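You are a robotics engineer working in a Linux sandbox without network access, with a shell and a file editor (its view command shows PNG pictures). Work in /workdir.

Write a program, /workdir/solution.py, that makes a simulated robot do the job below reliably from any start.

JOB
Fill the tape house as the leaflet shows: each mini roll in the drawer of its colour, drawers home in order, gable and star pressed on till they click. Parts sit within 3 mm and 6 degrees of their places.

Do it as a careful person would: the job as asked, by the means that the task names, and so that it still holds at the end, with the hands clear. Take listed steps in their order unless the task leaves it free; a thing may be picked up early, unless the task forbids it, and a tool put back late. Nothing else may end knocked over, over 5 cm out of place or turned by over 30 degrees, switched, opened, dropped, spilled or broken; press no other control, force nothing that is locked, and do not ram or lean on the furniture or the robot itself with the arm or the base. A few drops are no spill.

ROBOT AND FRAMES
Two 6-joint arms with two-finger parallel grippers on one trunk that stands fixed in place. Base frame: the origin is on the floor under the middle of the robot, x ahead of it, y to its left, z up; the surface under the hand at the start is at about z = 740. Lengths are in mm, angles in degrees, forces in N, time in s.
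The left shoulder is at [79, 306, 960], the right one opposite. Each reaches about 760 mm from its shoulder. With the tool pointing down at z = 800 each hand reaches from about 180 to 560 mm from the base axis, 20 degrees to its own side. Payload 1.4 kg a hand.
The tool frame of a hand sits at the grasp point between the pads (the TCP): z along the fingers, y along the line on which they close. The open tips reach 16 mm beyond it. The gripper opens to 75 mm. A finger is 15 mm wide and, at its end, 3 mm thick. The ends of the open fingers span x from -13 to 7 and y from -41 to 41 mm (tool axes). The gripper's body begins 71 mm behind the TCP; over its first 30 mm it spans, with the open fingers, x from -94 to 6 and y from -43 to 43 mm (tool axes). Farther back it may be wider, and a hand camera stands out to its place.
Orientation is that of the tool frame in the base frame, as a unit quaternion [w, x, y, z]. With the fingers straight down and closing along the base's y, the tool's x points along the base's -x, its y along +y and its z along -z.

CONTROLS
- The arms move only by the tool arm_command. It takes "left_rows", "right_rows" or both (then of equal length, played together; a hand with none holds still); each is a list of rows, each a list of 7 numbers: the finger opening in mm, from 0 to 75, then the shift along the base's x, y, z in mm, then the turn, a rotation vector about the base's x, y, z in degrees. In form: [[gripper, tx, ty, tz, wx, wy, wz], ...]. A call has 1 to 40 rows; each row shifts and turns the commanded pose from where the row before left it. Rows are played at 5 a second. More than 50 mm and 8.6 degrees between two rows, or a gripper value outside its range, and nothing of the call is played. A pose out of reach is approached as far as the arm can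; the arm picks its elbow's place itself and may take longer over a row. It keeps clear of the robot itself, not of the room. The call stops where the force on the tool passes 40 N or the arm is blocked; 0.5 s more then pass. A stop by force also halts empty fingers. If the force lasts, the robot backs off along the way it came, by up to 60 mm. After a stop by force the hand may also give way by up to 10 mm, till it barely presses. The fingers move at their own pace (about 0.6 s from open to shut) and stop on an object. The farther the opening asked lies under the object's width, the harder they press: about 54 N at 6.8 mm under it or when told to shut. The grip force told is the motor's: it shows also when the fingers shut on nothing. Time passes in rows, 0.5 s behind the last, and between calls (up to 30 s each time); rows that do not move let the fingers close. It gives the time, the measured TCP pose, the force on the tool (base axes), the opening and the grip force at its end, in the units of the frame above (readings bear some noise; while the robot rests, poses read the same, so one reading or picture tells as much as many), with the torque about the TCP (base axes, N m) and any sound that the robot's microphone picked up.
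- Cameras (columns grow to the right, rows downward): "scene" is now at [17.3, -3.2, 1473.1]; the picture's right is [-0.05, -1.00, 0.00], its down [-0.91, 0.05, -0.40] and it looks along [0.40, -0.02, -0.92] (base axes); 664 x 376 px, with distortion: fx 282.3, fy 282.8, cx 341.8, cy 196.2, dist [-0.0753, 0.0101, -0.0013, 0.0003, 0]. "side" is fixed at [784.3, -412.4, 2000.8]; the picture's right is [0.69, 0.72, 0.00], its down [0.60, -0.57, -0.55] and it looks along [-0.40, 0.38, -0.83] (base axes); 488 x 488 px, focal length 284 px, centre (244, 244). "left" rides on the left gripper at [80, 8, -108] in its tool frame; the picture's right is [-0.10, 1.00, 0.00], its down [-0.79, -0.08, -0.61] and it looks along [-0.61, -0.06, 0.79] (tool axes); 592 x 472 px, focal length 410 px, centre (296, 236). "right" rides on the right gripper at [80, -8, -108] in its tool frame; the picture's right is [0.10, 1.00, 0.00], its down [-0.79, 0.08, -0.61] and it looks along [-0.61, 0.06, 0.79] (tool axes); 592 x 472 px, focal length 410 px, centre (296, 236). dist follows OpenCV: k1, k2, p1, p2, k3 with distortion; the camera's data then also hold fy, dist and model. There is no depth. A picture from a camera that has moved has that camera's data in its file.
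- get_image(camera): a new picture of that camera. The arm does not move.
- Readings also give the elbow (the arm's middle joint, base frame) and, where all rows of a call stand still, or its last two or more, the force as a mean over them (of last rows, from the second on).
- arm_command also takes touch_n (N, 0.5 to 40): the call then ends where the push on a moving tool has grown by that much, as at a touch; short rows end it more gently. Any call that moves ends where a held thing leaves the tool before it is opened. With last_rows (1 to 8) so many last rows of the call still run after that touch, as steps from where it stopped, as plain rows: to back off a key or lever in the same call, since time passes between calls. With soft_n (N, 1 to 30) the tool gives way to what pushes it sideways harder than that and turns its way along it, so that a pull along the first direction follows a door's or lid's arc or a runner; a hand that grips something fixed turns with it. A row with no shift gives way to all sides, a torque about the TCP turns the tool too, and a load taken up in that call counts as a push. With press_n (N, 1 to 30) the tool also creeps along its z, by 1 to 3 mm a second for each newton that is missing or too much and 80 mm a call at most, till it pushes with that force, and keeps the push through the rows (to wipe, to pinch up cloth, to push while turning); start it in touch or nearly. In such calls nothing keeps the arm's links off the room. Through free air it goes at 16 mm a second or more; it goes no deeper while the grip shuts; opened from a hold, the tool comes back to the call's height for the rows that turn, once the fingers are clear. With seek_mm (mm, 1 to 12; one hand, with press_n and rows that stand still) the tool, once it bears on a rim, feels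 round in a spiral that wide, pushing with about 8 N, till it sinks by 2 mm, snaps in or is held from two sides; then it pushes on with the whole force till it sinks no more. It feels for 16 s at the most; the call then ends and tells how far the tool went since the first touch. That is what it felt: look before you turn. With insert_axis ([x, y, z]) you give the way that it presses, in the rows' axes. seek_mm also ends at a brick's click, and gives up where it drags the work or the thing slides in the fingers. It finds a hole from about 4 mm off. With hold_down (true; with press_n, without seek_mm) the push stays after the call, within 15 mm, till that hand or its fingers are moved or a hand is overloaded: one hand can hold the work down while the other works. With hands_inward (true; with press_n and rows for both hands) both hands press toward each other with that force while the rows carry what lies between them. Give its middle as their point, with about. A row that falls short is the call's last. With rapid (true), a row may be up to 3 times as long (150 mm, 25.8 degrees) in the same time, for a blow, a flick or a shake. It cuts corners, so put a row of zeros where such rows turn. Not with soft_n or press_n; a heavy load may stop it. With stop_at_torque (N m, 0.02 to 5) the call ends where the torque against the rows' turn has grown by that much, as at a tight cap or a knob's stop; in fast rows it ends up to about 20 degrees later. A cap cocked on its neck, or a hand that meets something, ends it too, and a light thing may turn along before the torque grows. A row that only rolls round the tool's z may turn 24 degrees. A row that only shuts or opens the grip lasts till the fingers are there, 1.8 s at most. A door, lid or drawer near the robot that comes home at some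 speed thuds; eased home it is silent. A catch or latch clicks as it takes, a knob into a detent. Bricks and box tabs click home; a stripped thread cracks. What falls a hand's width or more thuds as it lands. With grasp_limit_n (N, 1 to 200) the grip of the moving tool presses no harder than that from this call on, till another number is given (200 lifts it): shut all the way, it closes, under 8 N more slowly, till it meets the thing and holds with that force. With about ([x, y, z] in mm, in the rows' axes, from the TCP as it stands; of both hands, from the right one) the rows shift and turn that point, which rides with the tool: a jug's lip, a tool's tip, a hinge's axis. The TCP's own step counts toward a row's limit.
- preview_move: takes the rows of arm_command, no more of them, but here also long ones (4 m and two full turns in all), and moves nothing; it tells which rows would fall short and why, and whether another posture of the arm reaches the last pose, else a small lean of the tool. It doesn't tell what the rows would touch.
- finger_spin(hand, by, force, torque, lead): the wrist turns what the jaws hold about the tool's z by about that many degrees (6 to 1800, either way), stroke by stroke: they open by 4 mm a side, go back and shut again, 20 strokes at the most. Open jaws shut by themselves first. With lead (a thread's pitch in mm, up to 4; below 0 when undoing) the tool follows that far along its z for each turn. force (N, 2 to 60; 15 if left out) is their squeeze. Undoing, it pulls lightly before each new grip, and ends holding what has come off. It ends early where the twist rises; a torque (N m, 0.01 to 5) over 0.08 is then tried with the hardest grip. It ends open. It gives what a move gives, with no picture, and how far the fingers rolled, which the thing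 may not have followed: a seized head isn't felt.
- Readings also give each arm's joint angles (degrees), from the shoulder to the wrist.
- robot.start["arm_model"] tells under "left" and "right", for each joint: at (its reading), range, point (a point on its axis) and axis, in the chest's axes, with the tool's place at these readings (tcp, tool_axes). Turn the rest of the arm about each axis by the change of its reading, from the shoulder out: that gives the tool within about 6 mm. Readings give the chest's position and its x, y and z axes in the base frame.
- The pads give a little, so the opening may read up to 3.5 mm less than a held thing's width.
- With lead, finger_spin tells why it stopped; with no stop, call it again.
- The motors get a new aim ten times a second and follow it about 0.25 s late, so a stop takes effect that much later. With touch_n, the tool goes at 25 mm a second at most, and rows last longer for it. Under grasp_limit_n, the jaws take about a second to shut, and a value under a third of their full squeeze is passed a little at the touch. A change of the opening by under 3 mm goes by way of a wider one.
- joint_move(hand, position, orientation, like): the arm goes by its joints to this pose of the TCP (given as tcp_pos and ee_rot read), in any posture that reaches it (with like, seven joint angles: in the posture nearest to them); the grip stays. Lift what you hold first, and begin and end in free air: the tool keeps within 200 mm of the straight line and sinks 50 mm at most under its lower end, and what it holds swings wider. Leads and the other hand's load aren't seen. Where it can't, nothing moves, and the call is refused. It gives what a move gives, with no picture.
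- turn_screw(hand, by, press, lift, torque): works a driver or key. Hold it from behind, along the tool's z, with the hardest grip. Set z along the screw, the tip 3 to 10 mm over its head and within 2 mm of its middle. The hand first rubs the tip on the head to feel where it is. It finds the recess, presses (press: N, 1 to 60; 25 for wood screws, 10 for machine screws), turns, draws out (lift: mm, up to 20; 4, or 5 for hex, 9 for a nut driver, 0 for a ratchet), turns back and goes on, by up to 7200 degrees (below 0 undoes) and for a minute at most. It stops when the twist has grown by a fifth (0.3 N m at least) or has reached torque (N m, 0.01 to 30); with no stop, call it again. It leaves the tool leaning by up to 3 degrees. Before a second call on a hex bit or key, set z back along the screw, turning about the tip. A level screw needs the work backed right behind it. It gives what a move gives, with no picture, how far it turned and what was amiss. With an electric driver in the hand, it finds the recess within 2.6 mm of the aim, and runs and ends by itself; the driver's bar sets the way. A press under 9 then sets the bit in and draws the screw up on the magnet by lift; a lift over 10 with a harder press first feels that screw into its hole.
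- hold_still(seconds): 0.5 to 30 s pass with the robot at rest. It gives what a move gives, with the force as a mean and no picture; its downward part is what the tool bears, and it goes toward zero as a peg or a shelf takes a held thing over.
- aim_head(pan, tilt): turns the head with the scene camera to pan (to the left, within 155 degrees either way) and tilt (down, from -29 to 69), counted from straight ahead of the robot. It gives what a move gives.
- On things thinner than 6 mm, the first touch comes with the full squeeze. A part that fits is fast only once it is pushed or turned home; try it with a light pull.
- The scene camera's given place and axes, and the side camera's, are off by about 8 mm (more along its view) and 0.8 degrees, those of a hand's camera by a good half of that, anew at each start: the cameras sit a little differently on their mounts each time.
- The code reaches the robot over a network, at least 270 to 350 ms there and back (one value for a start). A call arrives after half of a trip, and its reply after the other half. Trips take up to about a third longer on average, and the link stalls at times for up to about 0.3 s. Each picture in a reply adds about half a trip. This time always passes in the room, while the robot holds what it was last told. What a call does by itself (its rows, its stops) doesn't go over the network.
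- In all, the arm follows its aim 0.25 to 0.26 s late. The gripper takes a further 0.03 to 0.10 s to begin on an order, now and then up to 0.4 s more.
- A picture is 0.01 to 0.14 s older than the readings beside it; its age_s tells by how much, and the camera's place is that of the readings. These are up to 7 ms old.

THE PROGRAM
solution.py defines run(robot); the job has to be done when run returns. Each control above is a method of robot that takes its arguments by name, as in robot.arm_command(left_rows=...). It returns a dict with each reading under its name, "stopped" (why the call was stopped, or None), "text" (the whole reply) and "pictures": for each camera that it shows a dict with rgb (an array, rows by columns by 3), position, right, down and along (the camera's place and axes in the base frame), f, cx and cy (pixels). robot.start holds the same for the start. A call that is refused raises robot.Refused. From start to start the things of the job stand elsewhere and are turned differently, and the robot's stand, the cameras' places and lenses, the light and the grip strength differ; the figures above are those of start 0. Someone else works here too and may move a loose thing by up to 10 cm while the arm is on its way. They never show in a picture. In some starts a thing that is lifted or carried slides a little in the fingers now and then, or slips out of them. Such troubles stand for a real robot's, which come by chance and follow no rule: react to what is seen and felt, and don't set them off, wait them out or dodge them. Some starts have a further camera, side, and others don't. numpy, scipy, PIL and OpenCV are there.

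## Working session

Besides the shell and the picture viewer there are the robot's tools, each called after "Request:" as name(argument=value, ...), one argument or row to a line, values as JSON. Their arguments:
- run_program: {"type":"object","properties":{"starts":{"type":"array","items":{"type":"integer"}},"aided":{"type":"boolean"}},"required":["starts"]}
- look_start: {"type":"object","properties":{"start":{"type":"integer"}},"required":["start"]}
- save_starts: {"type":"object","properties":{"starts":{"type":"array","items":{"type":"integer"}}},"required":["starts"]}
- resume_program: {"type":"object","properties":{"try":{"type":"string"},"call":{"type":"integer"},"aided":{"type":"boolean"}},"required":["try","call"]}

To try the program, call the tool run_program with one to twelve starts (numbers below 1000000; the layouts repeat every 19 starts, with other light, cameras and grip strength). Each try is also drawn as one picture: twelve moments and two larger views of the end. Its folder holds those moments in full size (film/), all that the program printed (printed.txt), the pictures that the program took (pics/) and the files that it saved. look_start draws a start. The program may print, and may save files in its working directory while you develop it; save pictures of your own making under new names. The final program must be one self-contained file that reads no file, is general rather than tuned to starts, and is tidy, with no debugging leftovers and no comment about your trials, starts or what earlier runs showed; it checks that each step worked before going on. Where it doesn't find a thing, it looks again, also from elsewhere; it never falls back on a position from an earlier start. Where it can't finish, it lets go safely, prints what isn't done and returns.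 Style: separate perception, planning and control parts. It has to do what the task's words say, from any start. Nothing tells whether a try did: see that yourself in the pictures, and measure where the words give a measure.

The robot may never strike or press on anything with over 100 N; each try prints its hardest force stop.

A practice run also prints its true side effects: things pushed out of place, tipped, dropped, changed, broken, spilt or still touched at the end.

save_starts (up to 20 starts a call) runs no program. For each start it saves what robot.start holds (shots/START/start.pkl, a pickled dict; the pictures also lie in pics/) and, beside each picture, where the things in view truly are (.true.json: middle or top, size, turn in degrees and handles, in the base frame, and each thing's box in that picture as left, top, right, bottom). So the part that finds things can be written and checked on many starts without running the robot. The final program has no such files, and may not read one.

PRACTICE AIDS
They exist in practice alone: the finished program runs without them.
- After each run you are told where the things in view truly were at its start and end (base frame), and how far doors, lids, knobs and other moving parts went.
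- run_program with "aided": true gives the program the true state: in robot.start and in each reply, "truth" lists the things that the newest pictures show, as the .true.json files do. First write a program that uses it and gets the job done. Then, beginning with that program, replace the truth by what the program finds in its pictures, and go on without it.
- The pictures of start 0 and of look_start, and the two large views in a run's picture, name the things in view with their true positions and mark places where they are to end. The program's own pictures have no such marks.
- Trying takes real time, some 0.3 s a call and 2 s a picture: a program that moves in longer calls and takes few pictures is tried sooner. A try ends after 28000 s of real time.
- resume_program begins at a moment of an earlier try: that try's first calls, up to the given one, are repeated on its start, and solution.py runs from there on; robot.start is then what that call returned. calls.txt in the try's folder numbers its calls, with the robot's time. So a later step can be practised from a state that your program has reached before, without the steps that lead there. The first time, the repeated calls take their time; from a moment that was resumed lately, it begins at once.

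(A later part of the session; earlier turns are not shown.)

View /workdir/v/a.png

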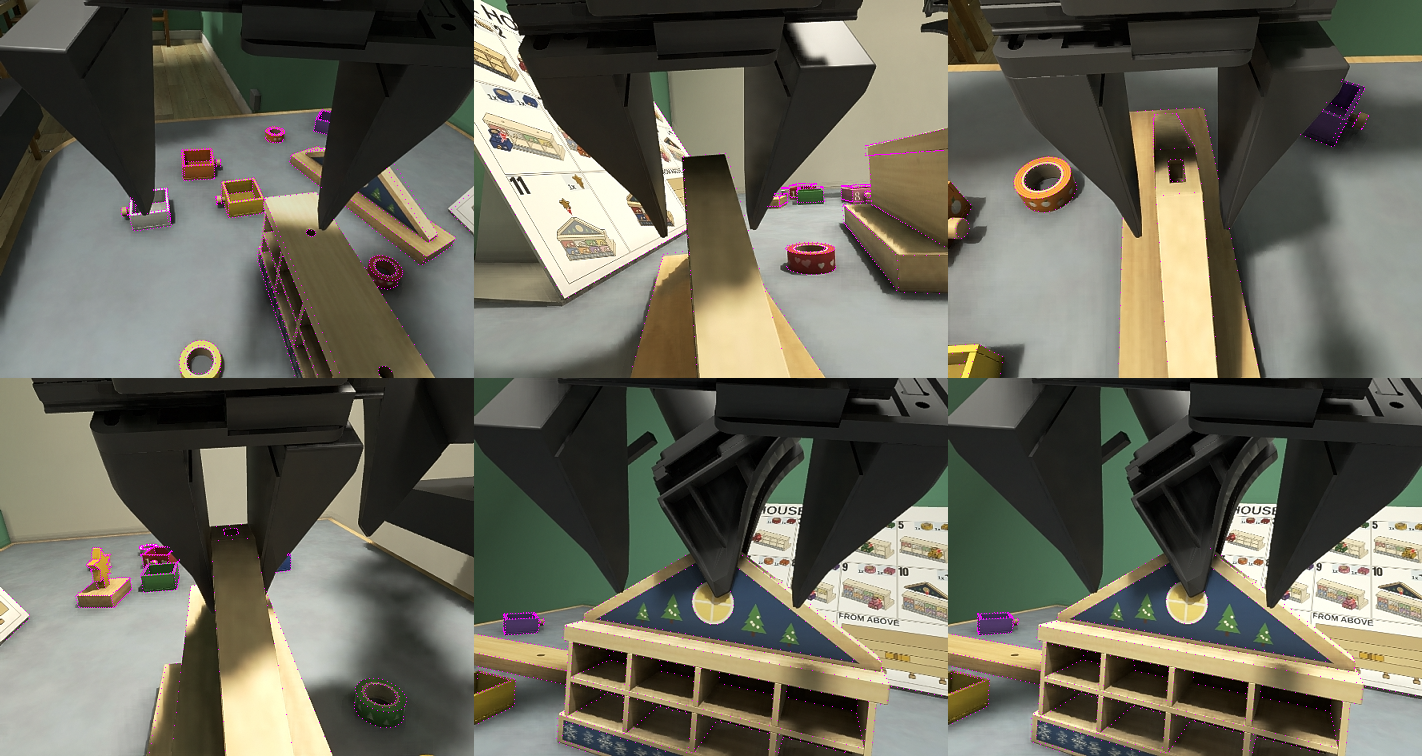

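```bash
cd /workdir/dev; python3 - <<'E'
from m2 import *
L=logs('../runs/020_start0')
for n in (204,205,213,214,222,292):
    d=L[n][2];R=quat(d['left_ee_rot']);print(n,L[n][0],d['left_tcp_pos'],'tool y',R[:,1].round(2),'z',R[:,2].round(2))
import json,glob
for s in (0,6,18):
  for f in sorted(glob.glob('../shots/%d/pics/*.true.json'%s))[:4]:
    for t in (lambda j:j if isinstance(j,list) else j.get('things',j))(json.load(open(f))):
        if isinstance(t,dict) and ('gable' in t['name'] or 'star' in t['name']): print(s,t)
E
```

```text
204 arm_command [617.9, 190.5, 806.2] tool y [ 0.95  0.31 -0.03] z [ 0.21 -0.72 -0.66]
205 arm_command [552.4, 278.3, 806.9] tool y [ 1.    0.05 -0.02] z [ 0.03 -0.76 -0.65]
213 arm_command [557.7, 281.8, 804.6] tool y [-1.   -0.07  0.02] z [-0.02  0.   -1.  ]
214 arm_command [557.1, 311.0, 805.2] tool y [-1.   -0.07  0.02] z [-0.02 -0.01 -1.  ]
222 arm_command [556.8, 311.6, 805.4] tool y [-1.   -0.07  0.01] z [-0.04  0.5  -0.86]
292 arm_command [465.2, 0.1, 883.3] tool y [ 1.   -0.01 -0.03] z [-0.03 -0.52 -0.85]
```

```bash
cd /workdir/dev
./e <<'E'
sub('20','''    marks = [*outline_strokes([(-99, 3.7), (99, 3.7), (0, 66.7)], 0, -8.0, 6.3),
             *outline_strokes(oblong((-2.65, 2.65), (-5.25, 5.25)), 2, 70.0, 2.1),
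             ring_stroke(16.0, (0, 29.6), 0, -8.0, 20)]
''','''    marks = outline_strokes(oblong((-2.65, 2.65), (-5.25, 5.25)), 2, 70.0, 2.1)
    for face in (-8.0, 8.0):
        marks += [*outline_strokes([(-99, 3.7), (99, 3.7), (0, 66.7)], 0, face, 6.3),
                  ring_stroke(16.0, (0, 29.6), 0, face, 20)]
''')
sub('50','''        for twin in finder.twins(place)[:2 if shape in (HOUSE, FULL_HOLDER) else 1]:
''','''        known = [yaw_of(other.pose) for other in self.things if other.name and self.sought_as(other) is shape]
        twins = sorted(finder.twins(place), key=lambda twin: abs(wrap(yaw_of(twin) - (known or [0.0])[0])))
        for twin in twins[:1 + (shape is HOUSE)]:
''')
sub('64','''    """The tool's pose in a thing's frame. With no width, the shut fingers push or hook the thing."""

    seat: np.ndarray
    width: float
    lift: float
    cost: float = 0.0

    @property
    def opening(self):
        return min(MAX_OPENING, self.width + 20.0) if self.width else 0.0
''','''    """The tool's pose in a thing's frame. With no width, the shut fingers push or hook the thing.

    Fingers that come down askew swivel the thing as they close on it.
    """

    seat: np.ndarray
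    width: float
    lift: float
    cost: float = 0.0
    swivel: np.ndarray = np.eye(4)

    @property
    def landing(self):
        return self.swivel @ self.seat

    @property
    def askew(self):
        return self.swivel[0, 1] != 0

    @property
    def opening(self):
        return min(MAX_OPENING, self.width + (60.0 if self.askew else 20.0)) if self.width else 0.0
''')
sub('64','''GRASPS = {
''','''def full_holder_grasps():
    for y, tilt, yaw, twist in zip(*grid((0, -35, 35, -65, 65), (20, 35, 47, 54), (90, 270), (0, 15, 28, 45))):
        spot = GABLE_IN_HOLDER @ shift(0, y, 52 - 0.6 * abs(y))
        yield Grasp(spot @ pinch((0, 0, 0), 8.0, yaw, tilt), 16.0, 40.0, tilt_cost(tilt) + abs(y) / 4 + 1.5 * twist,
                    spot @ turn("z", twist * np.sign(yaw - 180)) @ inverse(spot))


GRASPS = {
    FULL_HOLDER: list(full_holder_grasps()),
''')
sub('64','place @ np.array([grasp.seat for grasp in grasps]), grasps)\n    return sorted','place @ np.array([grasp.landing for grasp in grasps]), grasps)\n    return sorted')
cut('64','def sweep(thing, goal):','def hooks(','''def sweep(shape, start, goal):
    """The poses through which a shape slides."""
    length = gap(start, goal) + shape.bulk.radius * np.radians(abs(wrap(yaw_of(goal) - yaw_of(start))))
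    return between(start, goal, int(length / 20) + 2)


def course(thing, move):
    """The poses through which a thing slides in a move, and those of the tool."""
    gripped = thing.pose @ move.grasp.swivel
    poses = sweep(thing.shape, gripped, move.goal)
    return np.vstack([sweep(thing.shape, thing.pose, gripped), poses]), poses @ move.grasp.seat


def plan_slide(world, thing, choices, score, least_gain, ignore=()):
    """The slide over the table that lowers a score most, or None. Choices are grasps, each with its goals.

    Small parts that can be lifted away do not bar a slide; they are listed as its blockers.
    """
    family = world.family(thing)
    loose = [other for other in world.things if other.root is other and other.shape in SMALL and other is not thing
             and gap(other.pose, thing.pose) < 400 and graspable(world, other)]
    ignored = [member for other in (*loose, *ignore) for member in world.family(other)]
    fixed = placed(other for other in world.things if other not in ignored + family)
    skin, now = skin_of(family, thing.pose), score(thing.pose[None])[0]
    needed = min(6.0, room_among(fixed, carry(thing.pose[None], skin))[0] - 1.0)

    @functools.cache
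    def clear_between(*ends):
        points = carry(sweep(thing.shape, *(np.frombuffer(end).reshape(4, 4) for end in ends)), skin)
        return room_among(fixed, points).min() > needed and world.inside_rims(points).min() > 0

    def fits(start, goal):
        return clear_between(start.tobytes(), goal.tobytes())

    goals_of = {id(grasp): goals for grasp, goals in choices}
    grasps = [grasp for grasp, _ in choices if fits(thing.pose, thing.pose @ grasp.swivel)]
    options, scores_of = [], {}
    for arm in world.arms:
        for cost, grasp in takeable(world, arm, thing.pose, grasps, ignored + family * (thing.shape in SMALL))[:20]:
            goals = goals_of[id(grasp)]
            if id(goals) not in scores_of:
                scores_of[id(goals)] = score(goals)
            scores = scores_of[id(goals)]
            totals = np.where(scores < now - least_gain, scores + (cost + strain(arm, goals @ grasp.seat)) / 3, np.inf)
            options += [Move(total, arm, grasp, goal) for total, goal in zip(totals, goals) if np.isfinite(total)]
    moves, place = [], thing.pose
    fitting = (move for move in sorted(options, key=lambda move: move.cost) if fits(place @ move.grasp.swivel, move.goal))
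    for move in itertools.islice(fitting, 150):
        poses, tools = course(thing, move)
        tools = np.vstack([tools, shift(z=move.grasp.lift) @ tools[-1:]])
        space = Space(world, move.arm, ignored + family)
        if space.room(tools, move.grasp.opening).min() > 2.0 and np.ptp(np.diff(move.arm.solve(tools), axis=0)) < 90:
            hand = space.balls(tools, move.arm.solve(tools), np.full(len(tools), move.grasp.opening))
            blockers = tuple(other for other in loose if room_among(placed([other]), *hand).min() < 4
                             or room_among([(thing.shape, p) for p in poses], skin_of([other], np.eye(4))[None]) < 7)
            moves.append(move._replace(cost=move.cost + 25.0 * len(blockers), blockers=blockers))
        if len(moves) > 10:
            break
    return min(moves, key=lambda move: move.cost, default=None)


''')
cut('64','def swings(world, thing):','def shoves(','''def swings(thing):
    """Ways to swing a long thing about one end by pushing the other with the shut fingers, each with its goals."""
    front, back = thing.shape.bulk.bounds[:, 0]
    for face, end, yaw, tilt in zip(*grid((0, 180), (1, -1), (-40, -20, 0, 20, 40), (30, 38, 48, 54, 59))):
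        middle = shift((front + back) / 2) @ turn("z", face)
        pivot = thing.pose @ middle @ shift(y=-end * 70.0)
        goals = pivot @ turn("z", -end * np.arange(10.0, 66.0, 5.0)) @ inverse(pivot) @ thing.pose
        seat = middle @ fingertip(((front - back) / 2 - 10.0, end * 100, 5.0), yaw, tilt)
        yield Grasp(seat, 0.0, 30.0, 30 + tilt_cost(tilt) + abs(yaw) / 2), goals


''')
sub('64','''    grasps = GRASPS[thing.shape]
    if thing.shape is HOLDER and world.borne_by(thing):
        grasps = [grasp._replace(seat=GABLE_IN_HOLDER @ grasp.seat, cost=grasp.cost + 60) for grasp in GRASPS[GABLE]]
    return [(grasp, goals) for grasp in grasps] + ([] if thing.shape is BLOCK else list(swings(world, thing)))
''','''    grasps = GRASPS.get(world.sought_as(thing)) or GRASPS[thing.shape]
    return [(grasp, goals) for grasp in grasps] + ([] if thing.shape is BLOCK else list(swings(thing)))
''')
sub('64','''    poses = sweep(thing, move.goal)
    tools = poses @ move.grasp.seat
    hand, radii = Space(world, move.arm).balls(tools, move.arm.solve(tools), np.full(len(tools), move.grasp.opening))
    hand[..., 2] -= radii
    return zone(np.concatenate([hand, carry(poses, thing.shape.skin)], axis=1), height)
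''','''    poses, tools = course(thing, move)
    hand, radii = Space(world, move.arm).balls(tools, move.arm.solve(tools), np.full(len(tools), move.grasp.opening))
    hand[..., 2] -= radii
    return zone(np.vstack([*hand, *carry(poses, thing.shape.skin)]), height)
''')
sub('75','return shift(z=height) @ thing.pose @ grasp.seat','return shift(z=height) @ thing.pose @ grasp.landing')
sub('75','''    arm.set_grip(0.0, grasp_limit_n=25.0 if thing.shape in SMALL else 50.0)
    if not -5.0 < arm.opening - grasp.width < 2.5:
        arm.set_grip(grasp.opening)
''','''    if grasp.askew:
        arm.play([arm.aim] * 8, 0.0, grasp_limit_n=7.0)
    arm.set_grip(0.0, grasp_limit_n=25.0 if thing.shape in SMALL else 50.0)
    if not -5.0 < arm.opening - grasp.width < 2.5:
        arm.set_grip(grasp.opening)
        thing.root.missed = LOST
''')
sub('75','to_step(inverse(arm.pose) @ thing.pose @ grasp.seat) *','to_step(inverse(arm.pose) @ thing.pose @ grasp.landing) *')
sub('75','tools = sweep(thing, move.goal) @ grasp.seat','_, tools = course(thing, move)')
cut('70','    def press(self, tool, spot, force):','    def straight(','''    def levers(self, spot):
        """The torque (N m) on each joint for a newton along each axis at a spot."""
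        return np.degrees(step_map(pose(-spot)) @ self.chain.twists(self.frames(self.joints)))[:3] / 1000

    def press(self, tool, spot, force):
        """Bears down on a spot with the tool at a pose, and lets up. Each joint is aimed past it by what it gives."""
        levers = -self.levers(spot)[2]
        lead = force * levers / self.STIFFNESS + self.DRAG * np.tanh(levers / 0.03)
        self.aim_error.loosen(np.arange(6), floating(1.5, 0.5))
        return self.play(self.solve(tool) + np.outer((0.1, 0.25, 0.45, 0.65, 0.85, 1, 1, 1, 0.6, 0.2, 0.05), lead))

    def wipe(self, tool, spot, force):
        """Slides to a pose, bearing down lightly on a spot."""
        levers, way = self.levers(spot), self.solve(tool) - self.angles
        heading = (levers @ way)[:2] / np.linalg.norm((levers @ way)[:2])
        down, along = -force * levers[2] / self.STIFFNESS, 0.5 * force * heading @ levers[:2] / self.STIFFNESS
        self.aim_error.loosen(np.arange(6), floating(0.5, 0.2))
        return self.play(self.angles - self.SAG + down + np.outer(np.arange(8) / 7, way)
                         + np.outer((0, 0.5, 1, 1, 1, 1, 1, 1), along + self.DRAG * np.tanh(way / 0.08)))

''')
cut('75','    def run(self):\n        arm = self.arm\n        arm.travel(self.tool(PEG + 18.0))',None,'''    def approach(self):
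        arm = self.arm
        arm.travel(self.tool(PEG + 18.0))
        target = pose(carry(self.bearer.pose @ self.seat, (0, 0, 10)))
        view = plan_witness(arm.world, self.witness, target, [self.tool(0.0), arm.pose])
        self.witness.travel(required(view, f"watch the {self.part}"), grip=MAX_OPENING, alone=False)
        settle(arm, lambda: self.tool(PEG + 18.0), self.things, 5.0, witness=self.witness)
        arm.straight(self.tool(PEG + 3.0), speed=25.0)
        settle(arm, lambda: self.tool(PEG + 3.0), self.things, 2.0, lever=self.lever, witness=self.witness)
        return arm.straight(self.tool(PEG - 5.0), speed=15.0, touching=True)

    def wipe(self, count):
        """Slides the part over where its holes seem to be, and each time a little to another side of that."""
        over = self.tool(self.offset()[2])
        toward = (over @ self.part.place - self.part.pose)[:3, 3] + carry(turn("z", 137.5 * count), (0.2 * count, 0, 0))
        beyond = self.part.pose[:3, 3] + toward * (1 + 1.5 / np.linalg.norm(toward))
        return self.arm.wipe(pose(beyond - (over @ self.part.place)[:3, 3]) @ over, self.part.pose[:3, 3], 2.0)

    def run(self):
        reply, forces = self.approach(), [5.0, 10.0, 15.0, 20.0, 28.0]
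        for count in range(16):
            if "snap" in reply.get("heard", ""):
                return self.leave()
            self.look()
            if self.offset()[2] > PEG - 2.5:
                reply = self.wipe(count)
            elif forces:
                reply = self.arm.press(self.tool(0.0), self.part.pose[:3, 3], forces.pop(0))
        raise Trouble(f"the {self.part} does not click home")

    def leave(self):
        arm, grasp = self.arm, self.arm.grasp
        release(arm, grasp.opening)
        self.part.put(self.bearer, self.seat, floating(0.5, 0.5), floating(1.0, 1.0))
        rise(arm, grasp.lift)
        watch(self.witness, *self.things)
''')
sub('75','''    def height(self):
        return (inverse(self.bearer.pose @ self.seat) @ self.part.pose)[2, 3]
''','''    def offset(self):
        return (inverse(self.bearer.pose @ self.seat) @ self.part.pose)[:3, 3]
''')
E
sed -i "s/return {'text':'click','stopped':None}/return {'text':'','heard':'snap','stopped':None}/; s/A.play=lambda s,\*a,\*\*k:{'text':'click','stopped':None}/A.play=lambda s,*a,**k:{'heard':'snap','stopped':None}/" mock.py
sed -i "s/'Move(%s c%.0f w%.0f tilt%.0f -> %s yaw%.0f %s)'%(a.arm.name,a.cost,a.grasp.width,180-lean_of(a.grasp.seat),/'Move(%s c%.0f w%.0f tilt%.0f tw%.0f@%.0f -> %s yaw%.0f %s)'%(a.arm.name,a.cost,a.grasp.width,180-lean_of(a.grasp.seat),yaw_of(a.grasp.swivel),a.grasp.seat[1,3],/" rec.py
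sed -i "s/\*\[l for l in r\['text'\].split('\\\\n') if 'sound' in l.lower() or 'click' in l.lower()\]/r.get('heard','')/" rec.py; grep -n "str err" rec.py
python3 mock.py e14.py 0 6 10 -v | grep -v "pick\|clasp\|release\|set_down" | cut -c1-170
```

```text
54:    note('   str err',e,'w%.1f'%s.opening,r.get('heard',''));return r
1 bring_house
2 carry_out white drawer Move(left c85 w48 tilt30 tw0@0 -> [550. 250.] yaw0 [])
3 slide house Move(right c26 w56 tilt15 tw0@-1 -> [440. -15.] yaw0 [])
4 carry_out yellow drawer Move(left c17 w48 tilt0 tw0@0 -> [450. 200.] yaw0 [])
5 slide house Move(left c1 w56 tilt15 tw0@1 -> [440.  20.] yaw0 [])
5 mount gable house
6 carry_out white drawer Move(left c56 w48 tilt15 tw0@0 -> [325. 225.] yaw0 [])
6 carry_out orange roll Move(left c45 w35 tilt15 tw0@0 -> [325. 350.] yaw0 [])
7 slide gable's rest Move(left c63 w16 tilt54 tw-45@-6 -> [527. 313.] yaw2 [])
8 run
8 put_back gable's rest
8 slide gable's rest Move(left c69 w60 tilt45 tw0@7 -> [637. 203.] yaw17 [])
8 !! there is no way to put the gable's rest back
8 put_back gable's rest
9 !! there is no way to put the gable's rest back
9 put_back gable's rest
9 !! there is no way to put the gable's rest back
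L0/0 cpu9 carry4 slide4 stow1 !!3 TROUBLE there is no way to put the gable's rest back 
9 bring_house
10 carry_out green drawer Move(right c37 w48 tilt15 tw0@0 -> [ 500. -200.] yaw0 [])
11 slide house Move(left c1 w56 tilt15 tw0@1 -> [440.  20.] yaw0 [])
11 mount gable house
12 carry_out orange drawer Move(left c46 w48 tilt15 tw0@-0 -> [450. 250.] yaw90 [])
13 slide gable's rest Move(left c228 w16 tilt54 tw-28@-41 -> [608. 301.] yaw-24 [])
14 slide gable's rest Move(left c14 w16 tilt35 tw0@-5 -> [538. 303.] yaw-9 [])
14 run
14 put_back gable's rest
15 slide gable's rest Move(left c114 w60 tilt45 tw0@-7 -> [678. 415.] yaw-54 [])
16 carry_out orange drawer Move(left c26 w48 tilt0 tw0@0 -> [425. 225.] yaw0 [])
16 slide gable's rest Move(left c58 w60 tilt45 tw0@-107 -> [719. 414.] yaw-39 [])
17 !! there is no way to put the gable's rest back
17 put_back gable's rest
17 !! there is no way to put the gable's rest back
17 put_back gable's rest
17 !! there is no way to put the gable's rest back
L6/0 cpu8 carry3 slide5 stow1 !!3 TROUBLE there is no way to put the gable's rest back 
17 bring_house
19 carry_out yellow roll Move(left c26 w35 tilt0 tw0@0 -> [550. 200.] yaw0 [])
19 carry_out pink roll Move(right c51 w35 tilt30 tw0@-5 -> [ 475. -175.] yaw0 [])
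20 carry_out red drawer Move(right c59 w60 tilt0 tw0@-0 -> [ 550. -175.] yaw0 [])
21 slide house Move(left c92 w56 tilt15 tw0@-1 -> [452.  49.] yaw-45 [])
22 slide house Move(right c6 w56 tilt15 tw0@-55 -> [440.  20.] yaw0 [])
22 mount gable house
23 carry_out orange drawer Move(left c34 w48 tilt0 tw0@0 -> [450. 225.] yaw0 [])
24 carry_out green roll Move(left c57 w35 tilt30 tw0@0 -> [450. 325.] yaw0 [])
24 carry_out purple drawer Move(left c34 w48 tilt0 tw0@0 -> [350. 350.] yaw0 [])
26 slide gable's rest Move(left c62 w16 tilt54 tw-45@-6 -> [554. 371.] yaw0 [])
27 slide gable's rest Move(left c6 w16 tilt20 tw0@-3 -> [524. 371.] yaw0 [])
27 run
27 put_back gable's rest
28 slide gable's rest Move(left c113 w60 tilt45 tw0@-7 -> [624. 371.] yaw-30 [])
29 !! there is no way to put the gable's rest back
29 put_back gable's rest
29 !! there is no way to put the gable's rest back
29 put_back gable's rest
30 !! there is no way to put the gable's rest back
L10/0 cpu13 carry6 slide5 stow1 !!3 TROUBLE there is no way to put the gable's rest back 
```

```bash
cd /workdir/dev; ./e <<'E'
sub('64','''    """The tool's pose in a thing's frame. With no width, the shut fingers push or hook the thing.

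    Fingers that come down askew swivel the thing as they close on it.
    """
''','''    """The tool's pose in a thing's frame. With no width, the fingers push or hook the thing, spread as given.

    They come down to where they would hold the thing if it were displaced; closing askew, they swivel it.
    """
''')
sub('64','    swivel: np.ndarray = np.eye(4)\n','    displacement: np.ndarray = np.eye(4)\n    spread: float = 0.0\n')
sub('64','return self.swivel @ self.seat','return self.displacement @ self.seat')
sub('64','return self.swivel[0, 1] != 0','return self.displacement[0, 1] != 0')
sub('64','if self.width else 0.0\n','if self.width else self.spread\n')
sub('64','thing.pose @ move.grasp.swivel\n','thing.pose @ move.grasp.displacement\n')
sub('64','thing.pose @ grasp.swivel)]','thing.pose @ grasp.displacement)]')
sub('64','''    moves, place = [], thing.pose
    fitting = (move for move in sorted(options, key=lambda move: move.cost) if fits(place @ move.grasp.swivel, move.goal))
    for move in itertools.islice(fitting, 150):
''','''    moves, place = [], thing.pose
    options.sort(key=lambda move: move.cost)
    for move in itertools.islice((move for move in options if fits(place @ move.grasp.displacement, move.goal)), 150):
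''')
cut('64','def swings(thing):','def shoves(','''def pushes(thing):
    """Ways to push a long thing, each with its goals: square between the spread fingers, or swung by one end."""
    front, back = thing.shape.bulk.bounds[:, 0]
    ways, turns = grid(np.arange(10.0, 200.0, 10.0), (0.0, 0.15, -0.15, 0.3, -0.3))
    ahead = upright(ways * np.cos(np.radians(ways * turns / 2)), ways * np.sin(np.radians(ways * turns / 2)), 0, ways * turns)
    for face, end in zip(*grid((0, 180), (0, 1, -1))):
        middle = shift((front + back) / 2) @ turn("z", face)
        swung = shift(y=-end * 70.0) @ turn("z", -end * np.arange(10.0, 66.0, 5.0)) @ shift(y=end * 70.0)
        goals = thing.pose @ middle @ (swung if end else ahead) @ inverse(middle)
        for yaw, tilt in zip(*grid((-35, 0, 35) if end else [0], (30, 38, 46, 52, 57))):
            seat = middle @ fingertip(((front - back) / 2 - 15.0 * math.cos(math.radians(tilt)) + 3.0, end * 100, 4.0), yaw, tilt)
            yield Grasp(seat, 0.0, 30.0, 40.0 * abs(end) + tilt_cost(tilt) + abs(yaw) / 2,
                        middle @ shift(-11.0) @ inverse(middle), 0.0 if end else MAX_OPENING), goals


''')
sub('64','list(swings(thing))','list(pushes(thing))')
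sub('66','''    return plan_slide(world, stand, shoves(world, stand, home), lambda places: 40.0 * out_of_place(places, home), 6.0)
''','''    """A slide of a stand to its home, or to where a square push takes it there."""
    def score(places):
        x, y = (inverse(home) @ places)[:, :2, 3].T
        return np.maximum(x, -0.3 * x) + np.abs(y) + 2.0 * np.abs(wrap(yaw_of(places) - yaw_of(home)))

    return plan_slide(world, stand, shoves(world, stand, home), score, 4.0)
''')
sub('64','(0, -30, -70, 30, 70, 120)','(0, -30, -70, -110, -150, 30, 70, 120)')
E
sed -i 's/a.grasp.swivel/a.grasp.displacement/' rec.py
cat > e16.py <<'E'
def main(robot):
    trace('carry_out','slide','pick','set_down','clasp','release','find','lose','Job.make_way','Job.bring_house','Job.mount','Job.put_back','Fitting.run')
    W=World();L,R=[Arm(robot,h,W) for h in('left','right')]
    J=Job(W);K=J.kit
    if not hasattr(robot,'start'):
        for t in list(W.things):
            if t.shape in SMALL: W.remove(t)
    J.persist(J.bring_house)
    J.persist(J.mount,K[GABLE],K[HOUSE]);J.persist(J.put_back,K[HOLDER])
    J.persist(J.mount,K[STAR],K[GABLE]);J.persist(J.put_back,K[BLOCK])
    for a in W.arms: a.park()
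TRIES=1
E
for L in $(seq 0 18); do python3 mock.py e16.py $L -v | sed -n '/mount gable/,$p' | grep "slide\|!!\|^L\|pick" | cut -d' ' -f2- | sed "s/gable's rest/H/; s/Move(//; s/ \[\])//; s/Grasp//; s/slide //" | tr '\n' '|' | cut -c1-520; echo; done
```

```text
!! there is no way to take the gable|!! there is no way to take the gable|cpu2 carry0 slide1 stow0 !!2 TROUBLE there is no way to take the gable |

H left c34 w16 tilt47 tw28@6 -> [561. 245.] yaw13|pick left gable (w16 tilt20) 22.0|H left c16 w0 tilt30 tw0@0 -> [610. 248.] yaw-2|pick right star (w46 tilt30) 22.0|cpu3 carry0 slide3 stow2 !!0  []|

!! there is no way to take the gable|!! there is no way to take the gable|cpu2 carry0 slide1 stow0 !!2 TROUBLE there is no way to take the gable |

H left c27 w16 tilt35 tw28@5 -> [548. 304.] yaw4|pick left gable (w16 tilt20) 22.0|H left c13 w0 tilt30 tw0@0 -> [617. 309.] yaw4|pick right star (w46 tilt30) 22.0|cpu2 carry0 slide3 stow2 !!0  []|

!! there is no way to take the gable|!! there is no way to take the gable|cpu3 carry0 slide3 stow0 !!2 TROUBLE there is no way to take the gable |

H left c43 w16 tilt47 tw28@-29 -> [579. 250.] yaw15|pick left gable (w16 tilt20) 22.0|H left c24 w0 tilt30 tw0@0 -> [628. 256.] yaw-0|H left c15 w0 tilt30 tw0@0 -> [658. 256.] yaw-0|pick right star (w46 tilt48) 22.0|cpu3 carry0 slide4 stow2 !!0  []|

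H left c207 w16 tilt54 tw-28@-41 -> [598. 376.] yaw-9|H left c20 w16 tilt35 tw0@-40 -> [528. 413.] yaw6|pick left gable (w16 tilt20) 22.0|H left c59 w60 tilt25 tw0@-104 -> [638. 446.] yaw-24|H left c35 w0 tilt52 tw0@0 -> [739. 401.] yaw-24|house left c40 w56 tilt15 tw0@55 -> [416.  22.] yaw0|pick right star (w46 tilt30) 22.0|cpu4 carry0 slide6 stow2 !!0  []|

!! there is no way to take the gable|!! there is no way to take the gable|cpu2 carry0 slide1 stow0 !!2 TROUBLE there is no way to take the gable |

H left c39 w16 tilt47 tw28@-29 -> [565. 231.] yaw1|pick left gable (w16 tilt20) 22.0|H left c24 w60 tilt0 tw0@-0 -> [565. 266.] yaw1|!! there is no way to put the H back|!! there is no way to put the H back|cpu3 carry0 slide3 stow1 !!2 TROUBLE there is no way to put the H back |

H left c38 w16 tilt54 tw28@6 -> [576. 257.] yaw12|pick left gable (w16 tilt20) 22.0|H left c14 w0 tilt30 tw0@0 -> [626. 258.] yaw-3|pick right star (w46 tilt30) 22.0|cpu2 carry0 slide3 stow2 !!0  []|

!! there is no way to take the gable|!! there is no way to take the gable|cpu2 carry0 slide2 stow0 !!2 TROUBLE there is no way to take the gable |

!! there is no way to take the gable|!! there is no way to take the gable|cpu2 carry0 slide1 stow0 !!2 TROUBLE there is no way to take the gable |

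H left c45 w16 tilt47 tw-45@-6 -> [537. 310.] yaw-9|pick left gable (w16 tilt20) 22.0|H left c36 w60 tilt0 tw0@-0 -> [577. 275.] yaw6|H left c18 w0 tilt30 tw0@0 -> [647. 284.] yaw6|pick right star (w46 tilt30) 22.0|cpu3 carry0 slide4 stow2 !!0  []|

H left c29 w16 tilt35 tw-28@30 -> [546. 382.] yaw3|pick left gable (w16 tilt20) 22.0|H left c12 w0 tilt30 tw0@0 -> [616. 386.] yaw3|pick right star (w46 tilt48) 22.0|cpu2 carry0 slide4 stow2 !!0  []|

H left c45 w16 tilt47 tw-45@-6 -> [534. 343.] yaw-0|pick left gable (w16 tilt20) 22.0|H left c27 w60 tilt0 tw0@-0 -> [574. 253.] yaw-0|H left c11 w0 tilt30 tw0@0 -> [644. 256.] yaw-0|pick right star (w46 tilt30) 22.0|cpu3 carry0 slide4 stow2 !!0  []|

H left c29 w16 tilt35 tw-28@-5 -> [512. 283.] yaw-12|pick left gable (w16 tilt20) 22.0|H left c32 w0 tilt30 tw0@0 -> [620. 261.] yaw-12|pick right star (w46 tilt30) 22.0|cpu3 carry0 slide4 stow2 !!0  []|

H left c24 w16 tilt35 tw-15@-5 -> [556. 362.] yaw2|pick left gable (w16 tilt20) 22.0|H left c15 w60 tilt0 tw0@0 -> [566. 412.] yaw2|H left c10 w0 tilt30 tw0@0 -> [597. 413.] yaw2|pick right star (w46 tilt30) 22.0|cpu2 carry0 slide4 stow2 !!0  []|

H left c40 w16 tilt54 tw-28@-6 -> [525. 391.] yaw0|pick left gable (w16 tilt20) 22.0|H left c27 w60 tilt0 tw0@-0 -> [565. 301.] yaw0|H left c12 w0 tilt30 tw0@0 -> [635. 305.] yaw1|pick right star (w46 tilt30) 22.0|cpu2 carry0 slide4 stow2 !!0  []|

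H left c38 w16 tilt47 tw28@41 -> [562. 273.] yaw27|pick left gable (w16 tilt20) 22.0|H left c35 w60 tilt25 tw0@104 -> [632. 238.] yaw27|!! there is no way to put the H back|!! there is no way to put the H back|cpu2 carry0 slide3 stow1 !!2 TROUBLE there is no way to put the H back |
```

```bash
cd /workdir/dev; ./e <<'E'
sub('64','return self.displacement @ self.seat','return shift(ASKEW_PULL * self.askew) @ self.displacement @ self.seat')
sub('64','class Grasp(NamedTuple):','''ASKEW_PULL = 28.0  # How far a hand draws back while it swivels a thing, to keep it off what stands behind.


class Grasp(NamedTuple):''')
sub('64','''grid((0, -35, 35, -65, 65), (20, 35, 47, 54), (90, 270), (0, 15, 28, 45))):''','''grid((0, -35, 35, -65, 65), (20, 35, 47, 54), (90, 270), (0, 18, 27, 36, 47))):''')
sub('64','''                    spot @ turn("z", twist * np.sign(yaw - 180)) @ inverse(spot))''','''                    shift(-ASKEW_PULL * (twist > 0)) @ spot @ turn("z", twist * np.sign(yaw - 180)) @ inverse(spot))''')
sub('75','''        arm.play([arm.aim] * 8, 0.0, grasp_limit_n=7.0)
''','''        drawn = thing.pose @ shift(-ASKEW_PULL) @ inverse(thing.pose) @ arm.pose
        arm.set_grip(45.0, grasp_limit_n=25.0)
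        arm.move(arm.solve(between(arm.pose, drawn, 8)[1:]), np.linspace(41.0, 17.0, 7), touching=True)
''')
sub('70','''        """Plays joint aims, one to a row, and returns the reply."""
        self.grip = self.grip if grip is None else grip
''','''        """Plays joint aims, one to a row, with one opening or one for each, and returns the reply."""
        grips = np.broadcast_to(self.grip if grip is None else grip, len(aims)).tolist()
        self.grip = grips[-1]
''')
sub('70','for before, after in zip(targets, targets[1:]):','for before, after, opening in zip(targets, targets[1:], grips):')
sub('70','[[float(self.grip), *','[[float(opening), *')
E
sed -n '/^def between/,/^def gap/p' src/10*; sed -i 's/    A.check_aim=lambda \*a:0/    A.check_aim=lambda *a:0;A.move=lambda s,q,*a,**k:s.read(q[-1],s.opening)/' mock.py
cat > n4.sh <<'E'
for L in ${@:-$(seq 0 18)}; do python3 mock.py e16.py $L -v | sed -n '/mount gable/,$p' | grep "slide\|!!\|^L\|pick\|Error" | cut -d' ' -f2- | sed "s/gable's rest/H/; s/Move(//; s/ \[\])//; s/Grasp//; s/slide //; s/left //; s/tw0@[-0-9]* //; s/ 22.0//; s/cpu.*stow//" | tr '\n' '|' | cut -c1-520 | sed "s/^/$L /"; done
E
sh n4.sh
```

```text
def between(start, end, count):
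    """Poses on the straight way from start to end, both included."""
    shares = np.linspace(0, 1, count + 1)[:, None]
    poses = identities([count + 1])
    swing = turn_vector(end[:3, :3] @ start[:3, :3].T)
    poses[:, :3, :3] = Rotation.from_rotvec(shares * swing, degrees=True).as_matrix() @ start[:3, :3]
    poses[:, :3, 3] = start[:3, 3] + shares * (end[:3, 3] - start[:3, 3])
    return poses


def gap(a, b):
0 H c38 w16 tilt54 tw27@6 -> [587. 253.] yaw17|!! the fingers did not close on the H as they should|H c38 w16 tilt54 tw27@6 -> [587. 253.] yaw17|!! the fingers did not close on the H as they should|0 !!2 TROUBLE the fingers did not close on the H as they should |
1 H c32 w16 tilt35 tw36@5 -> [561. 245.] yaw13|!! the fingers did not close on the H as they should|H c32 w16 tilt35 tw36@5 -> [561. 245.] yaw13|!! the fingers did not close on the H as they should|0 !!2 TROUBLE the fingers did not close on the H as they should |
2 H c43 w16 tilt47 tw27@-29 -> [575. 200.] yaw14|!! the fingers did not close on the H as they should|H c43 w16 tilt47 tw27@-29 -> [575. 200.] yaw14|!! the fingers did not close on the H as they should|0 !!2 TROUBLE the fingers did not close on the H as they should |
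3 H c27 w16 tilt35 tw27@5 -> [548. 304.] yaw4|!! the fingers did not close on the H as they should|H c27 w16 tilt35 tw27@5 -> [548. 304.] yaw4|!! the fingers did not close on the H as they should|0 !!2 TROUBLE the fingers did not close on the H as they should |
4 !! there is no way to take the gable|!! there is no way to take the gable|0 !!2 TROUBLE there is no way to take the gable |
5 H c38 w16 tilt47 tw36@6 -> [579. 250.] yaw15|!! the fingers did not close on the H as they should|H c38 w16 tilt47 tw36@6 -> [579. 250.] yaw15|!! the fingers did not close on the H as they should|0 !!2 TROUBLE the fingers did not close on the H as they should |
6 H c205 w16 tilt54 tw-36@-41 -> [598. 376.] yaw-9|!! the fingers did not close on the H as they should|H c205 w16 tilt54 tw-36@-41 -> [598. 376.] yaw-9|!! the fingers did not close on the H as they should|0 !!2 TROUBLE the fingers did not close on the H as they should |
7 !! there is no way to take the gable|!! there is no way to take the gable|0 !!2 TROUBLE there is no way to take the gable |
8 H c34 w16 tilt47 tw27@6 -> [565. 266.] yaw16|!! the fingers did not close on the H as they should|H c34 w16 tilt47 tw27@6 -> [565. 266.] yaw16|!! the fingers did not close on the H as they should|0 !!2 TROUBLE the fingers did not close on the H as they should |
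9 H c38 w16 tilt47 tw36@6 -> [576. 257.] yaw12|!! the fingers did not close on the H as they should|H c38 w16 tilt47 tw36@6 -> [576. 257.] yaw12|!! the fingers did not close on the H as they should|0 !!2 TROUBLE the fingers did not close on the H as they should |
10 !! there is no way to take the gable|!! there is no way to take the gable|0 !!2 TROUBLE there is no way to take the gable |
11 H c40 w16 tilt47 tw36@6 -> [551. 213.] yaw15|!! the fingers did not close on the H as they should|H c40 w16 tilt47 tw36@6 -> [551. 213.] yaw15|!! the fingers did not close on the H as they should|0 !!2 TROUBLE the fingers did not close on the H as they should |
12 H c36 w16 tilt47 tw27@6 -> [567. 225.] yaw6|!! the fingers did not close on the H as they should|H c36 w16 tilt47 tw27@6 -> [567. 225.] yaw6|!! the fingers did not close on the H as they should|0 !!2 TROUBLE the fingers did not close on the H as they should |
13 H c29 w16 tilt35 tw-27@30 -> [546. 382.] yaw3|!! the fingers did not close on the H as they should|H c29 w16 tilt35 tw-27@30 -> [546. 382.] yaw3|!! the fingers did not close on the H as they should|0 !!2 TROUBLE the fingers did not close on the H as they should |
14 H c39 w16 tilt47 tw27@-29 -> [564. 253.] yaw-0|!! the fingers did not close on the H as they should|H c39 w16 tilt47 tw27@-29 -> [564. 253.] yaw-0|!! the fingers did not close on the H as they should|0 !!2 TROUBLE the fingers did not close on the H as they should |
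15 H c29 w16 tilt35 tw-27@-5 -> [512. 283.] yaw-12|!! the fingers did not close on the H as they should|H c29 w16 tilt35 tw-27@-5 -> [512. 283.] yaw-12|!! the fingers did not close on the H as they should|0 !!2 TROUBLE the fingers did not close on the H as they should |
16 H c22 w16 tilt35 tw-18@-5 -> [556. 362.] yaw2|!! the fingers did not close on the H as they should|H c22 w16 tilt35 tw-18@-5 -> [556. 362.] yaw2|!! the fingers did not close on the H as they should|0 !!2 TROUBLE the fingers did not close on the H as they should |
17 H c40 w16 tilt47 tw-36@-6 -> [525. 391.] yaw0|!! the fingers did not close on the H as they should|H c40 w16 tilt47 tw-36@-6 -> [525. 391.] yaw0|!! the fingers did not close on the H as they should|0 !!2 TROUBLE the fingers did not close on the H as they should |
18 H c37 w16 tilt54 tw18@41 -> [562. 273.] yaw27|!! the fingers did not close on the H as they should|H c37 w16 tilt54 tw18@41 -> [562. 273.] yaw27|!! the fingers did not close on the H as they should|0 !!2 TROUBLE the fingers did not close on the H as they should |
```

```bash
cd /workdir/dev; ./e <<'E'
sub('75','between(arm.pose, drawn, 8)[1:]','between(arm.pose, drawn, 7)[1:]')
E
sed -i 's/s.opening=grip or s.pending;s.pending=0/s.opening=grip or s.pending;s.pending=s.pending*bool(grip)/' mock.py
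cat > n5.py <<'E'
import mock,types,numpy as np,sys
for L in map(int,sys.argv[1:]):
    G=mock.build(L,'e16.py');g=types.SimpleNamespace(**G)
    W=g.World();A=[g.Arm(None,h,W) for h in('left','right')];K=g.survey(W)
    for t in list(W.things):
        if t.shape in g.SMALL: W.remove(t)
    K[g.HOUSE].put_on_table(g.WORK_PLACE,g.sliding(1,1));H=K[g.HOLDER];a=A[0];sp=g.Space(W,a)
    for gr in g.GRASPS[g.FULL_HOLDER]:
        T=H.pose@gr.landing;sl=g.slack(a.solve(T))
        if sl>-1:
            P=H.pose@gr.displacement
            print(L,'tw%.0f y%.0f tilt%.0f slack %.1f'%(g.yaw_of(gr.displacement),gr.seat[1,3],180-g.lean_of(gr.seat),sl),'room',sp.room(g.shift(z=np.array([0,20,40.]))@T,75.),{str(t):round(g.room_among(g.placed([t]),g.carry(g.sweep(H.shape,H.pose,P),H.shape.skin)).min()) for t in (K[g.HOUSE],K[g.LEAFLET])})
E
python3 n5.py 4 7 10
```

```text
4 tw-47 y-5 tilt35 slack -0.4 room [-50. -50. -50.] {'house': 40, 'leaflet': 23}
4 tw47 y5 tilt35 slack 4.1 room [  6.7 -50.  -50. ] {'house': 40, 'leaflet': 0}
4 tw-36 y-6 tilt47 slack 10.7 room [11.4 15.2 21.4] {'house': 40, 'leaflet': 23}
4 tw-47 y-6 tilt47 slack 29.3 room [ 5.5 11.9 18.4] {'house': 40, 'leaflet': 23}
4 tw36 y6 tilt47 slack 15.5 room [11.4 15.2 21.4] {'house': 40, 'leaflet': 0}
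4 tw47 y6 tilt47 slack 31.7 room [ 5.5 11.9 18.4] {'house': 40, 'leaflet': 0}
4 tw-36 y-6 tilt54 slack 22.3 room [10.9 15.2 21. ] {'house': 40, 'leaflet': 23}
4 tw-47 y-6 tilt54 slack 39.1 room [ 5.1 11.6 19.3] {'house': 40, 'leaflet': 23}
4 tw27 y6 tilt54 slack 1.3 room [-50. -50. -50.] {'house': 40, 'leaflet': 3}
4 tw36 y6 tilt54 slack 26.3 room [10.9 15.2 21. ] {'house': 40, 'leaflet': 0}
4 tw47 y6 tilt54 slack 41.4 room [ 5.1 11.6 19.3] {'house': 40, 'leaflet': 0}
4 tw47 y-30 tilt35 slack 10.1 room [-4.1  1.8  9.2] {'house': 40, 'leaflet': 2}
4 tw-36 y-41 tilt47 slack 0.7 room [-50. -50. -50.] {'house': 40, 'leaflet': 23}
4 tw-47 y-41 tilt47 slack 25.1 room [5.5 9.3 9.3] {'house': 40, 'leaflet': 23}
4 tw27 y-29 tilt47 slack -0.3 room [-50. -50. -50.] {'house': 40, 'leaflet': 13}
4 tw36 y-29 tilt47 slack 21.7 room [-0.7  3.5 11.4] {'house': 40, 'leaflet': 7}
4 tw47 y-29 tilt47 slack 35.2 room [-6.7 -2.1  6.8] {'house': 40, 'leaflet': 2}
4 tw-36 y-41 tilt54 slack 14.2 room [10.9 15.2 15.8] {'house': 40, 'leaflet': 23}
4 tw-47 y-41 tilt54 slack 34.7 room [5.1 9.4 9.4] {'house': 40, 'leaflet': 23}
4 tw27 y-29 tilt54 slack 13.5 room [ 2.   7.2 13.2] {'house': 40, 'leaflet': 13}
4 tw36 y-29 tilt54 slack 31.6 room [-3.9  1.5 10.9] {'house': 40, 'leaflet': 7}
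4 tw47 y-29 tilt54 slack 44.4 room [-7.6 -3.4  5.1] {'house': 40, 'leaflet': 2}
4 tw-47 y30 tilt35 slack 8.5 room [ -4.1   1.8 -50. ] {'house': 40, 'leaflet': 23}
4 tw47 y40 tilt35 slack 0.5 room [-50. -50. -50.] {'house': 40, 'leaflet': 0}
4 tw-36 y29 tilt47 slack 19.1 room [-0.7  3.5 11.4] {'house': 40, 'leaflet': 23}
4 tw-47 y29 tilt47 slack 33.8 room [-6.7 -2.1  6.8] {'house': 40, 'leaflet': 23}
4 tw36 y41 tilt47 slack 9.1 room [11.4 15.2 15.7] {'house': 40, 'leaflet': 0}
4 tw47 y41 tilt47 slack 28.6 room [5.5 9.3 9.3] {'house': 40, 'leaflet': 0}
4 tw-27 y29 tilt54 slack 8.1 room [ 2.   7.2 13.2] {'house': 40, 'leaflet': 23}
4 tw-36 y29 tilt54 slack 29.0 room [-3.9  1.5 10.9] {'house': 40, 'leaflet': 23}
4 tw-47 y29 tilt54 slack 43.0 room [-7.6 -3.4  5.1] {'house': 40, 'leaflet': 23}
4 tw36 y41 tilt54 slack 20.2 room [10.9 15.2 15.8] {'house': 40, 'leaflet': 0}
4 tw47 y41 tilt54 slack 38.0 room [5.1 9.4 9.4] {'house': 40, 'leaflet': 0}
4 tw47 y-60 tilt35 slack 12.0 room [-7.1 -2.9  5.4] {'house': 40, 'leaflet': 13}
4 tw-47 y-71 tilt47 slack 19.3 room [2.4 9.3 9.3] {'house': 40, 'leaflet': 23}
4 tw27 y-59 tilt47 slack 7.1 room [-7.   3.7  8.9] {'house': 40, 'leaflet': 22}
4 tw36 y-59 tilt47 slack 24.6 room [-7.8 -3.3  6.1] {'house': 40, 'leaflet': 18}
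4 tw47 y-59 tilt47 slack 36.6 room [-7.8 -7.5  2. ] {'house': 40, 'leaflet': 13}
4 tw-36 y-71 tilt54 slack 1.4 room [-50. -50. -50.] {'house': 40, 'leaflet': 23}
4 tw-47 y-71 tilt54 slack 29.2 room [2.6 9.4 9.4] {'house': 40, 'leaflet': 23}
4 tw27 y-59 tilt54 slack 18.7 room [-14.5  -1.5   7.2] {'house': 40, 'leaflet': 22}
4 tw36 y-59 tilt54 slack 34.1 room [-12.6  -8.    1.9] {'house': 40, 'leaflet': 18}
4 tw47 y-59 tilt54 slack 45.6 room [-7.7 -7.6 -1.5] {'house': 40, 'leaflet': 13}
4 tw-47 y60 tilt35 slack 11.8 room [-7.1 -2.9  5.4] {'house': 40, 'leaflet': 23}
4 tw-27 y59 tilt47 slack 3.2 room [ -7.    3.7 -50. ] {'house': 40, 'leaflet': 23}
4 tw-36 y59 tilt47 slack 23.1 room [-7.8 -3.3  6.1] {'house': 40, 'leaflet': 23}
4 tw-47 y59 tilt47 slack 35.9 room [-7.8 -7.5  2. ] {'house': 40, 'leaflet': 23}
4 tw47 y71 tilt47 slack 24.1 room [2.4 9.3 9.3] {'house': 40, 'leaflet': 0}
4 tw-27 y59 tilt54 slack 15.5 room [-14.5  -1.5   7.2] {'house': 40, 'leaflet': 23}
4 tw-36 y59 tilt54 slack 32.5 room [-12.6  -8.    1.9] {'house': 40, 'leaflet': 23}
4 tw-47 y59 tilt54 slack 44.9 room [-7.7 -7.6 -1.5] {'house': 40, 'leaflet': 23}
4 tw36 y71 tilt54 slack 11.7 room [ 2.6 15.2 15.8] {'house': 40, 'leaflet': -1}
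4 tw47 y71 tilt54 slack 33.4 room [2.6 9.4 9.4] {'house': 40, 'leaflet': 0}
7 tw36 y6 tilt47 slack 17.2 room [11.4 15.2 21.4] {'house': 40, 'leaflet': 0}
7 tw47 y6 tilt47 slack 28.1 room [ 5.5 11.9 18.4] {'house': 26, 'leaflet': -11}
7 tw27 y6 tilt54 slack 18.8 room [12.4 17.7 22.5] {'house': 40, 'leaflet': 5}
7 tw36 y6 tilt54 slack 31.5 room [10.9 15.2 21. ] {'house': 40, 'leaflet': 0}
7 tw47 y6 tilt54 slack 40.7 room [ 5.1 11.6 19.3] {'house': 26, 'leaflet': -11}
7 tw36 y-29 tilt47 slack 12.6 room [-0.7  3.5 11.4] {'house': 26, 'leaflet': 11}
7 tw47 y-29 tilt47 slack 23.6 room [-6.7 -2.1  6.8] {'house': 6, 'leaflet': 2}
7 tw27 y-29 tilt54 slack 15.8 room [ 2.   7.2 13.2] {'house': 40, 'leaflet': 19}
7 tw36 y-29 tilt54 slack 28.3 room [-3.9  1.5 10.9] {'house': 26, 'leaflet': 11}
7 tw47 y-29 tilt54 slack 37.1 room [-7.6 -3.4  5.1] {'house': 6, 'leaflet': 2}
7 tw27 y41 tilt47 slack 5.8 room [ 14.9  18.5 -50. ] {'house': 40, 'leaflet': -1}
7 tw36 y41 tilt47 slack 22.3 room [11.4 15.2 15.7] {'house': 40, 'leaflet': -16}
7 tw47 y41 tilt47 slack 32.9 room [5.5 9.3 9.3] {'house': 40, 'leaflet': -16}
7 tw27 y41 tilt54 slack 21.6 room [12.8 17.7 20.3] {'house': 40, 'leaflet': -1}
7 tw36 y41 tilt54 slack 34.4 room [10.9 15.2 15.8] {'house': 40, 'leaflet': -16}
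7 tw47 y41 tilt54 slack 43.9 room [5.1 9.4 9.4] {'house': 40, 'leaflet': -16}
7 tw36 y-59 tilt47 slack 4.5 room [ -7.8  -3.3 -50. ] {'house': 9, 'leaflet': 24}
7 tw47 y-59 tilt47 slack 17.3 room [-7.8 -7.5  2. ] {'house': -8, 'leaflet': 19}
7 tw27 y-59 tilt54 slack 10.2 room [-14.5  -1.5   7.2] {'house': 25, 'leaflet': 40}
7 tw36 y-59 tilt54 slack 23.6 room [-12.6  -8.    1.9] {'house': 9, 'leaflet': 24}
7 tw47 y-59 tilt54 slack 32.3 room [-7.7 -7.6 -1.5] {'house': -8, 'leaflet': 19}
7 tw47 y70 tilt35 slack 4.3 room [  2.4 -50.  -50. ] {'house': 40, 'leaflet': -16}
7 tw27 y71 tilt47 slack 8.3 room [ 2.9 19.3 20.3] {'house': 40, 'leaflet': -12}
7 tw36 y71 tilt47 slack 24.5 room [ 2.4 15.7 15.7] {'house': 40, 'leaflet': -16}
7 tw47 y71 tilt47 slack 35.3 room [2.4 9.3 9.3] {'house': 40, 'leaflet': -16}
7 tw-47 y59 tilt54 slack 8.8 room [-7.7 -7.6 -1.5] {'house': -10, 'leaflet': 40}
7 tw27 y71 tilt54 slack 22.0 room [ 2.6 17.9 20.3] {'house': 40, 'leaflet': -12}
7 tw36 y71 tilt54 slack 35.3 room [ 2.6 15.2 15.8] {'house': 40, 'leaflet': -16}
7 tw47 y71 tilt54 slack 45.4 room [2.6 9.4 9.4] {'house': 40, 'leaflet': -16}
10 tw-47 y-6 tilt47 slack 4.0 room [  5.5 -50.  -50. ] {'house': 40, 'leaflet': 23}
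10 tw-47 y-6 tilt54 slack 22.9 room [ 5.1 11.6 19.3] {'house': 40, 'leaflet': 23}
10 tw-47 y-41 tilt47 slack 2.1 room [  5.5 -50.  -50. ] {'house': 40, 'leaflet': 23}
10 tw-47 y-41 tilt54 slack 20.9 room [5.1 9.4 9.4] {'house': 40, 'leaflet': 23}
10 tw47 y-29 tilt54 slack 11.4 room [-7.6 -3.4  5.1] {'house': 40, 'leaflet': 8}
10 tw-47 y29 tilt47 slack 7.1 room [-6.7 -2.1  6.8] {'house': 40, 'leaflet': 23}
10 tw-36 y29 tilt54 slack 4.3 room [ -3.9   1.5 -50. ] {'house': 40, 'leaflet': 23}
10 tw-47 y29 tilt54 slack 24.5 room [-7.6 -3.4  5.1] {'house': 40, 'leaflet': 23}
10 tw-47 y-71 tilt54 slack 17.2 room [2.6 9.4 9.4] {'house': 40, 'leaflet': 23}
10 tw47 y-59 tilt54 slack 17.7 room [-7.7 -7.6 -1.5] {'house': 40, 'leaflet': 13}
10 tw-47 y59 tilt47 slack 6.4 room [-7.8 -7.5  2. ] {'house': 40, 'leaflet': 23}
10 tw-36 y59 tilt54 slack 5.7 room [-12.6  -8.    1.9] {'house': 40, 'leaflet': 23}
10 tw-47 y59 tilt54 slack 24.1 room [-7.7 -7.6 -1.5] {'house': 40, 'leaflet': 23}
```

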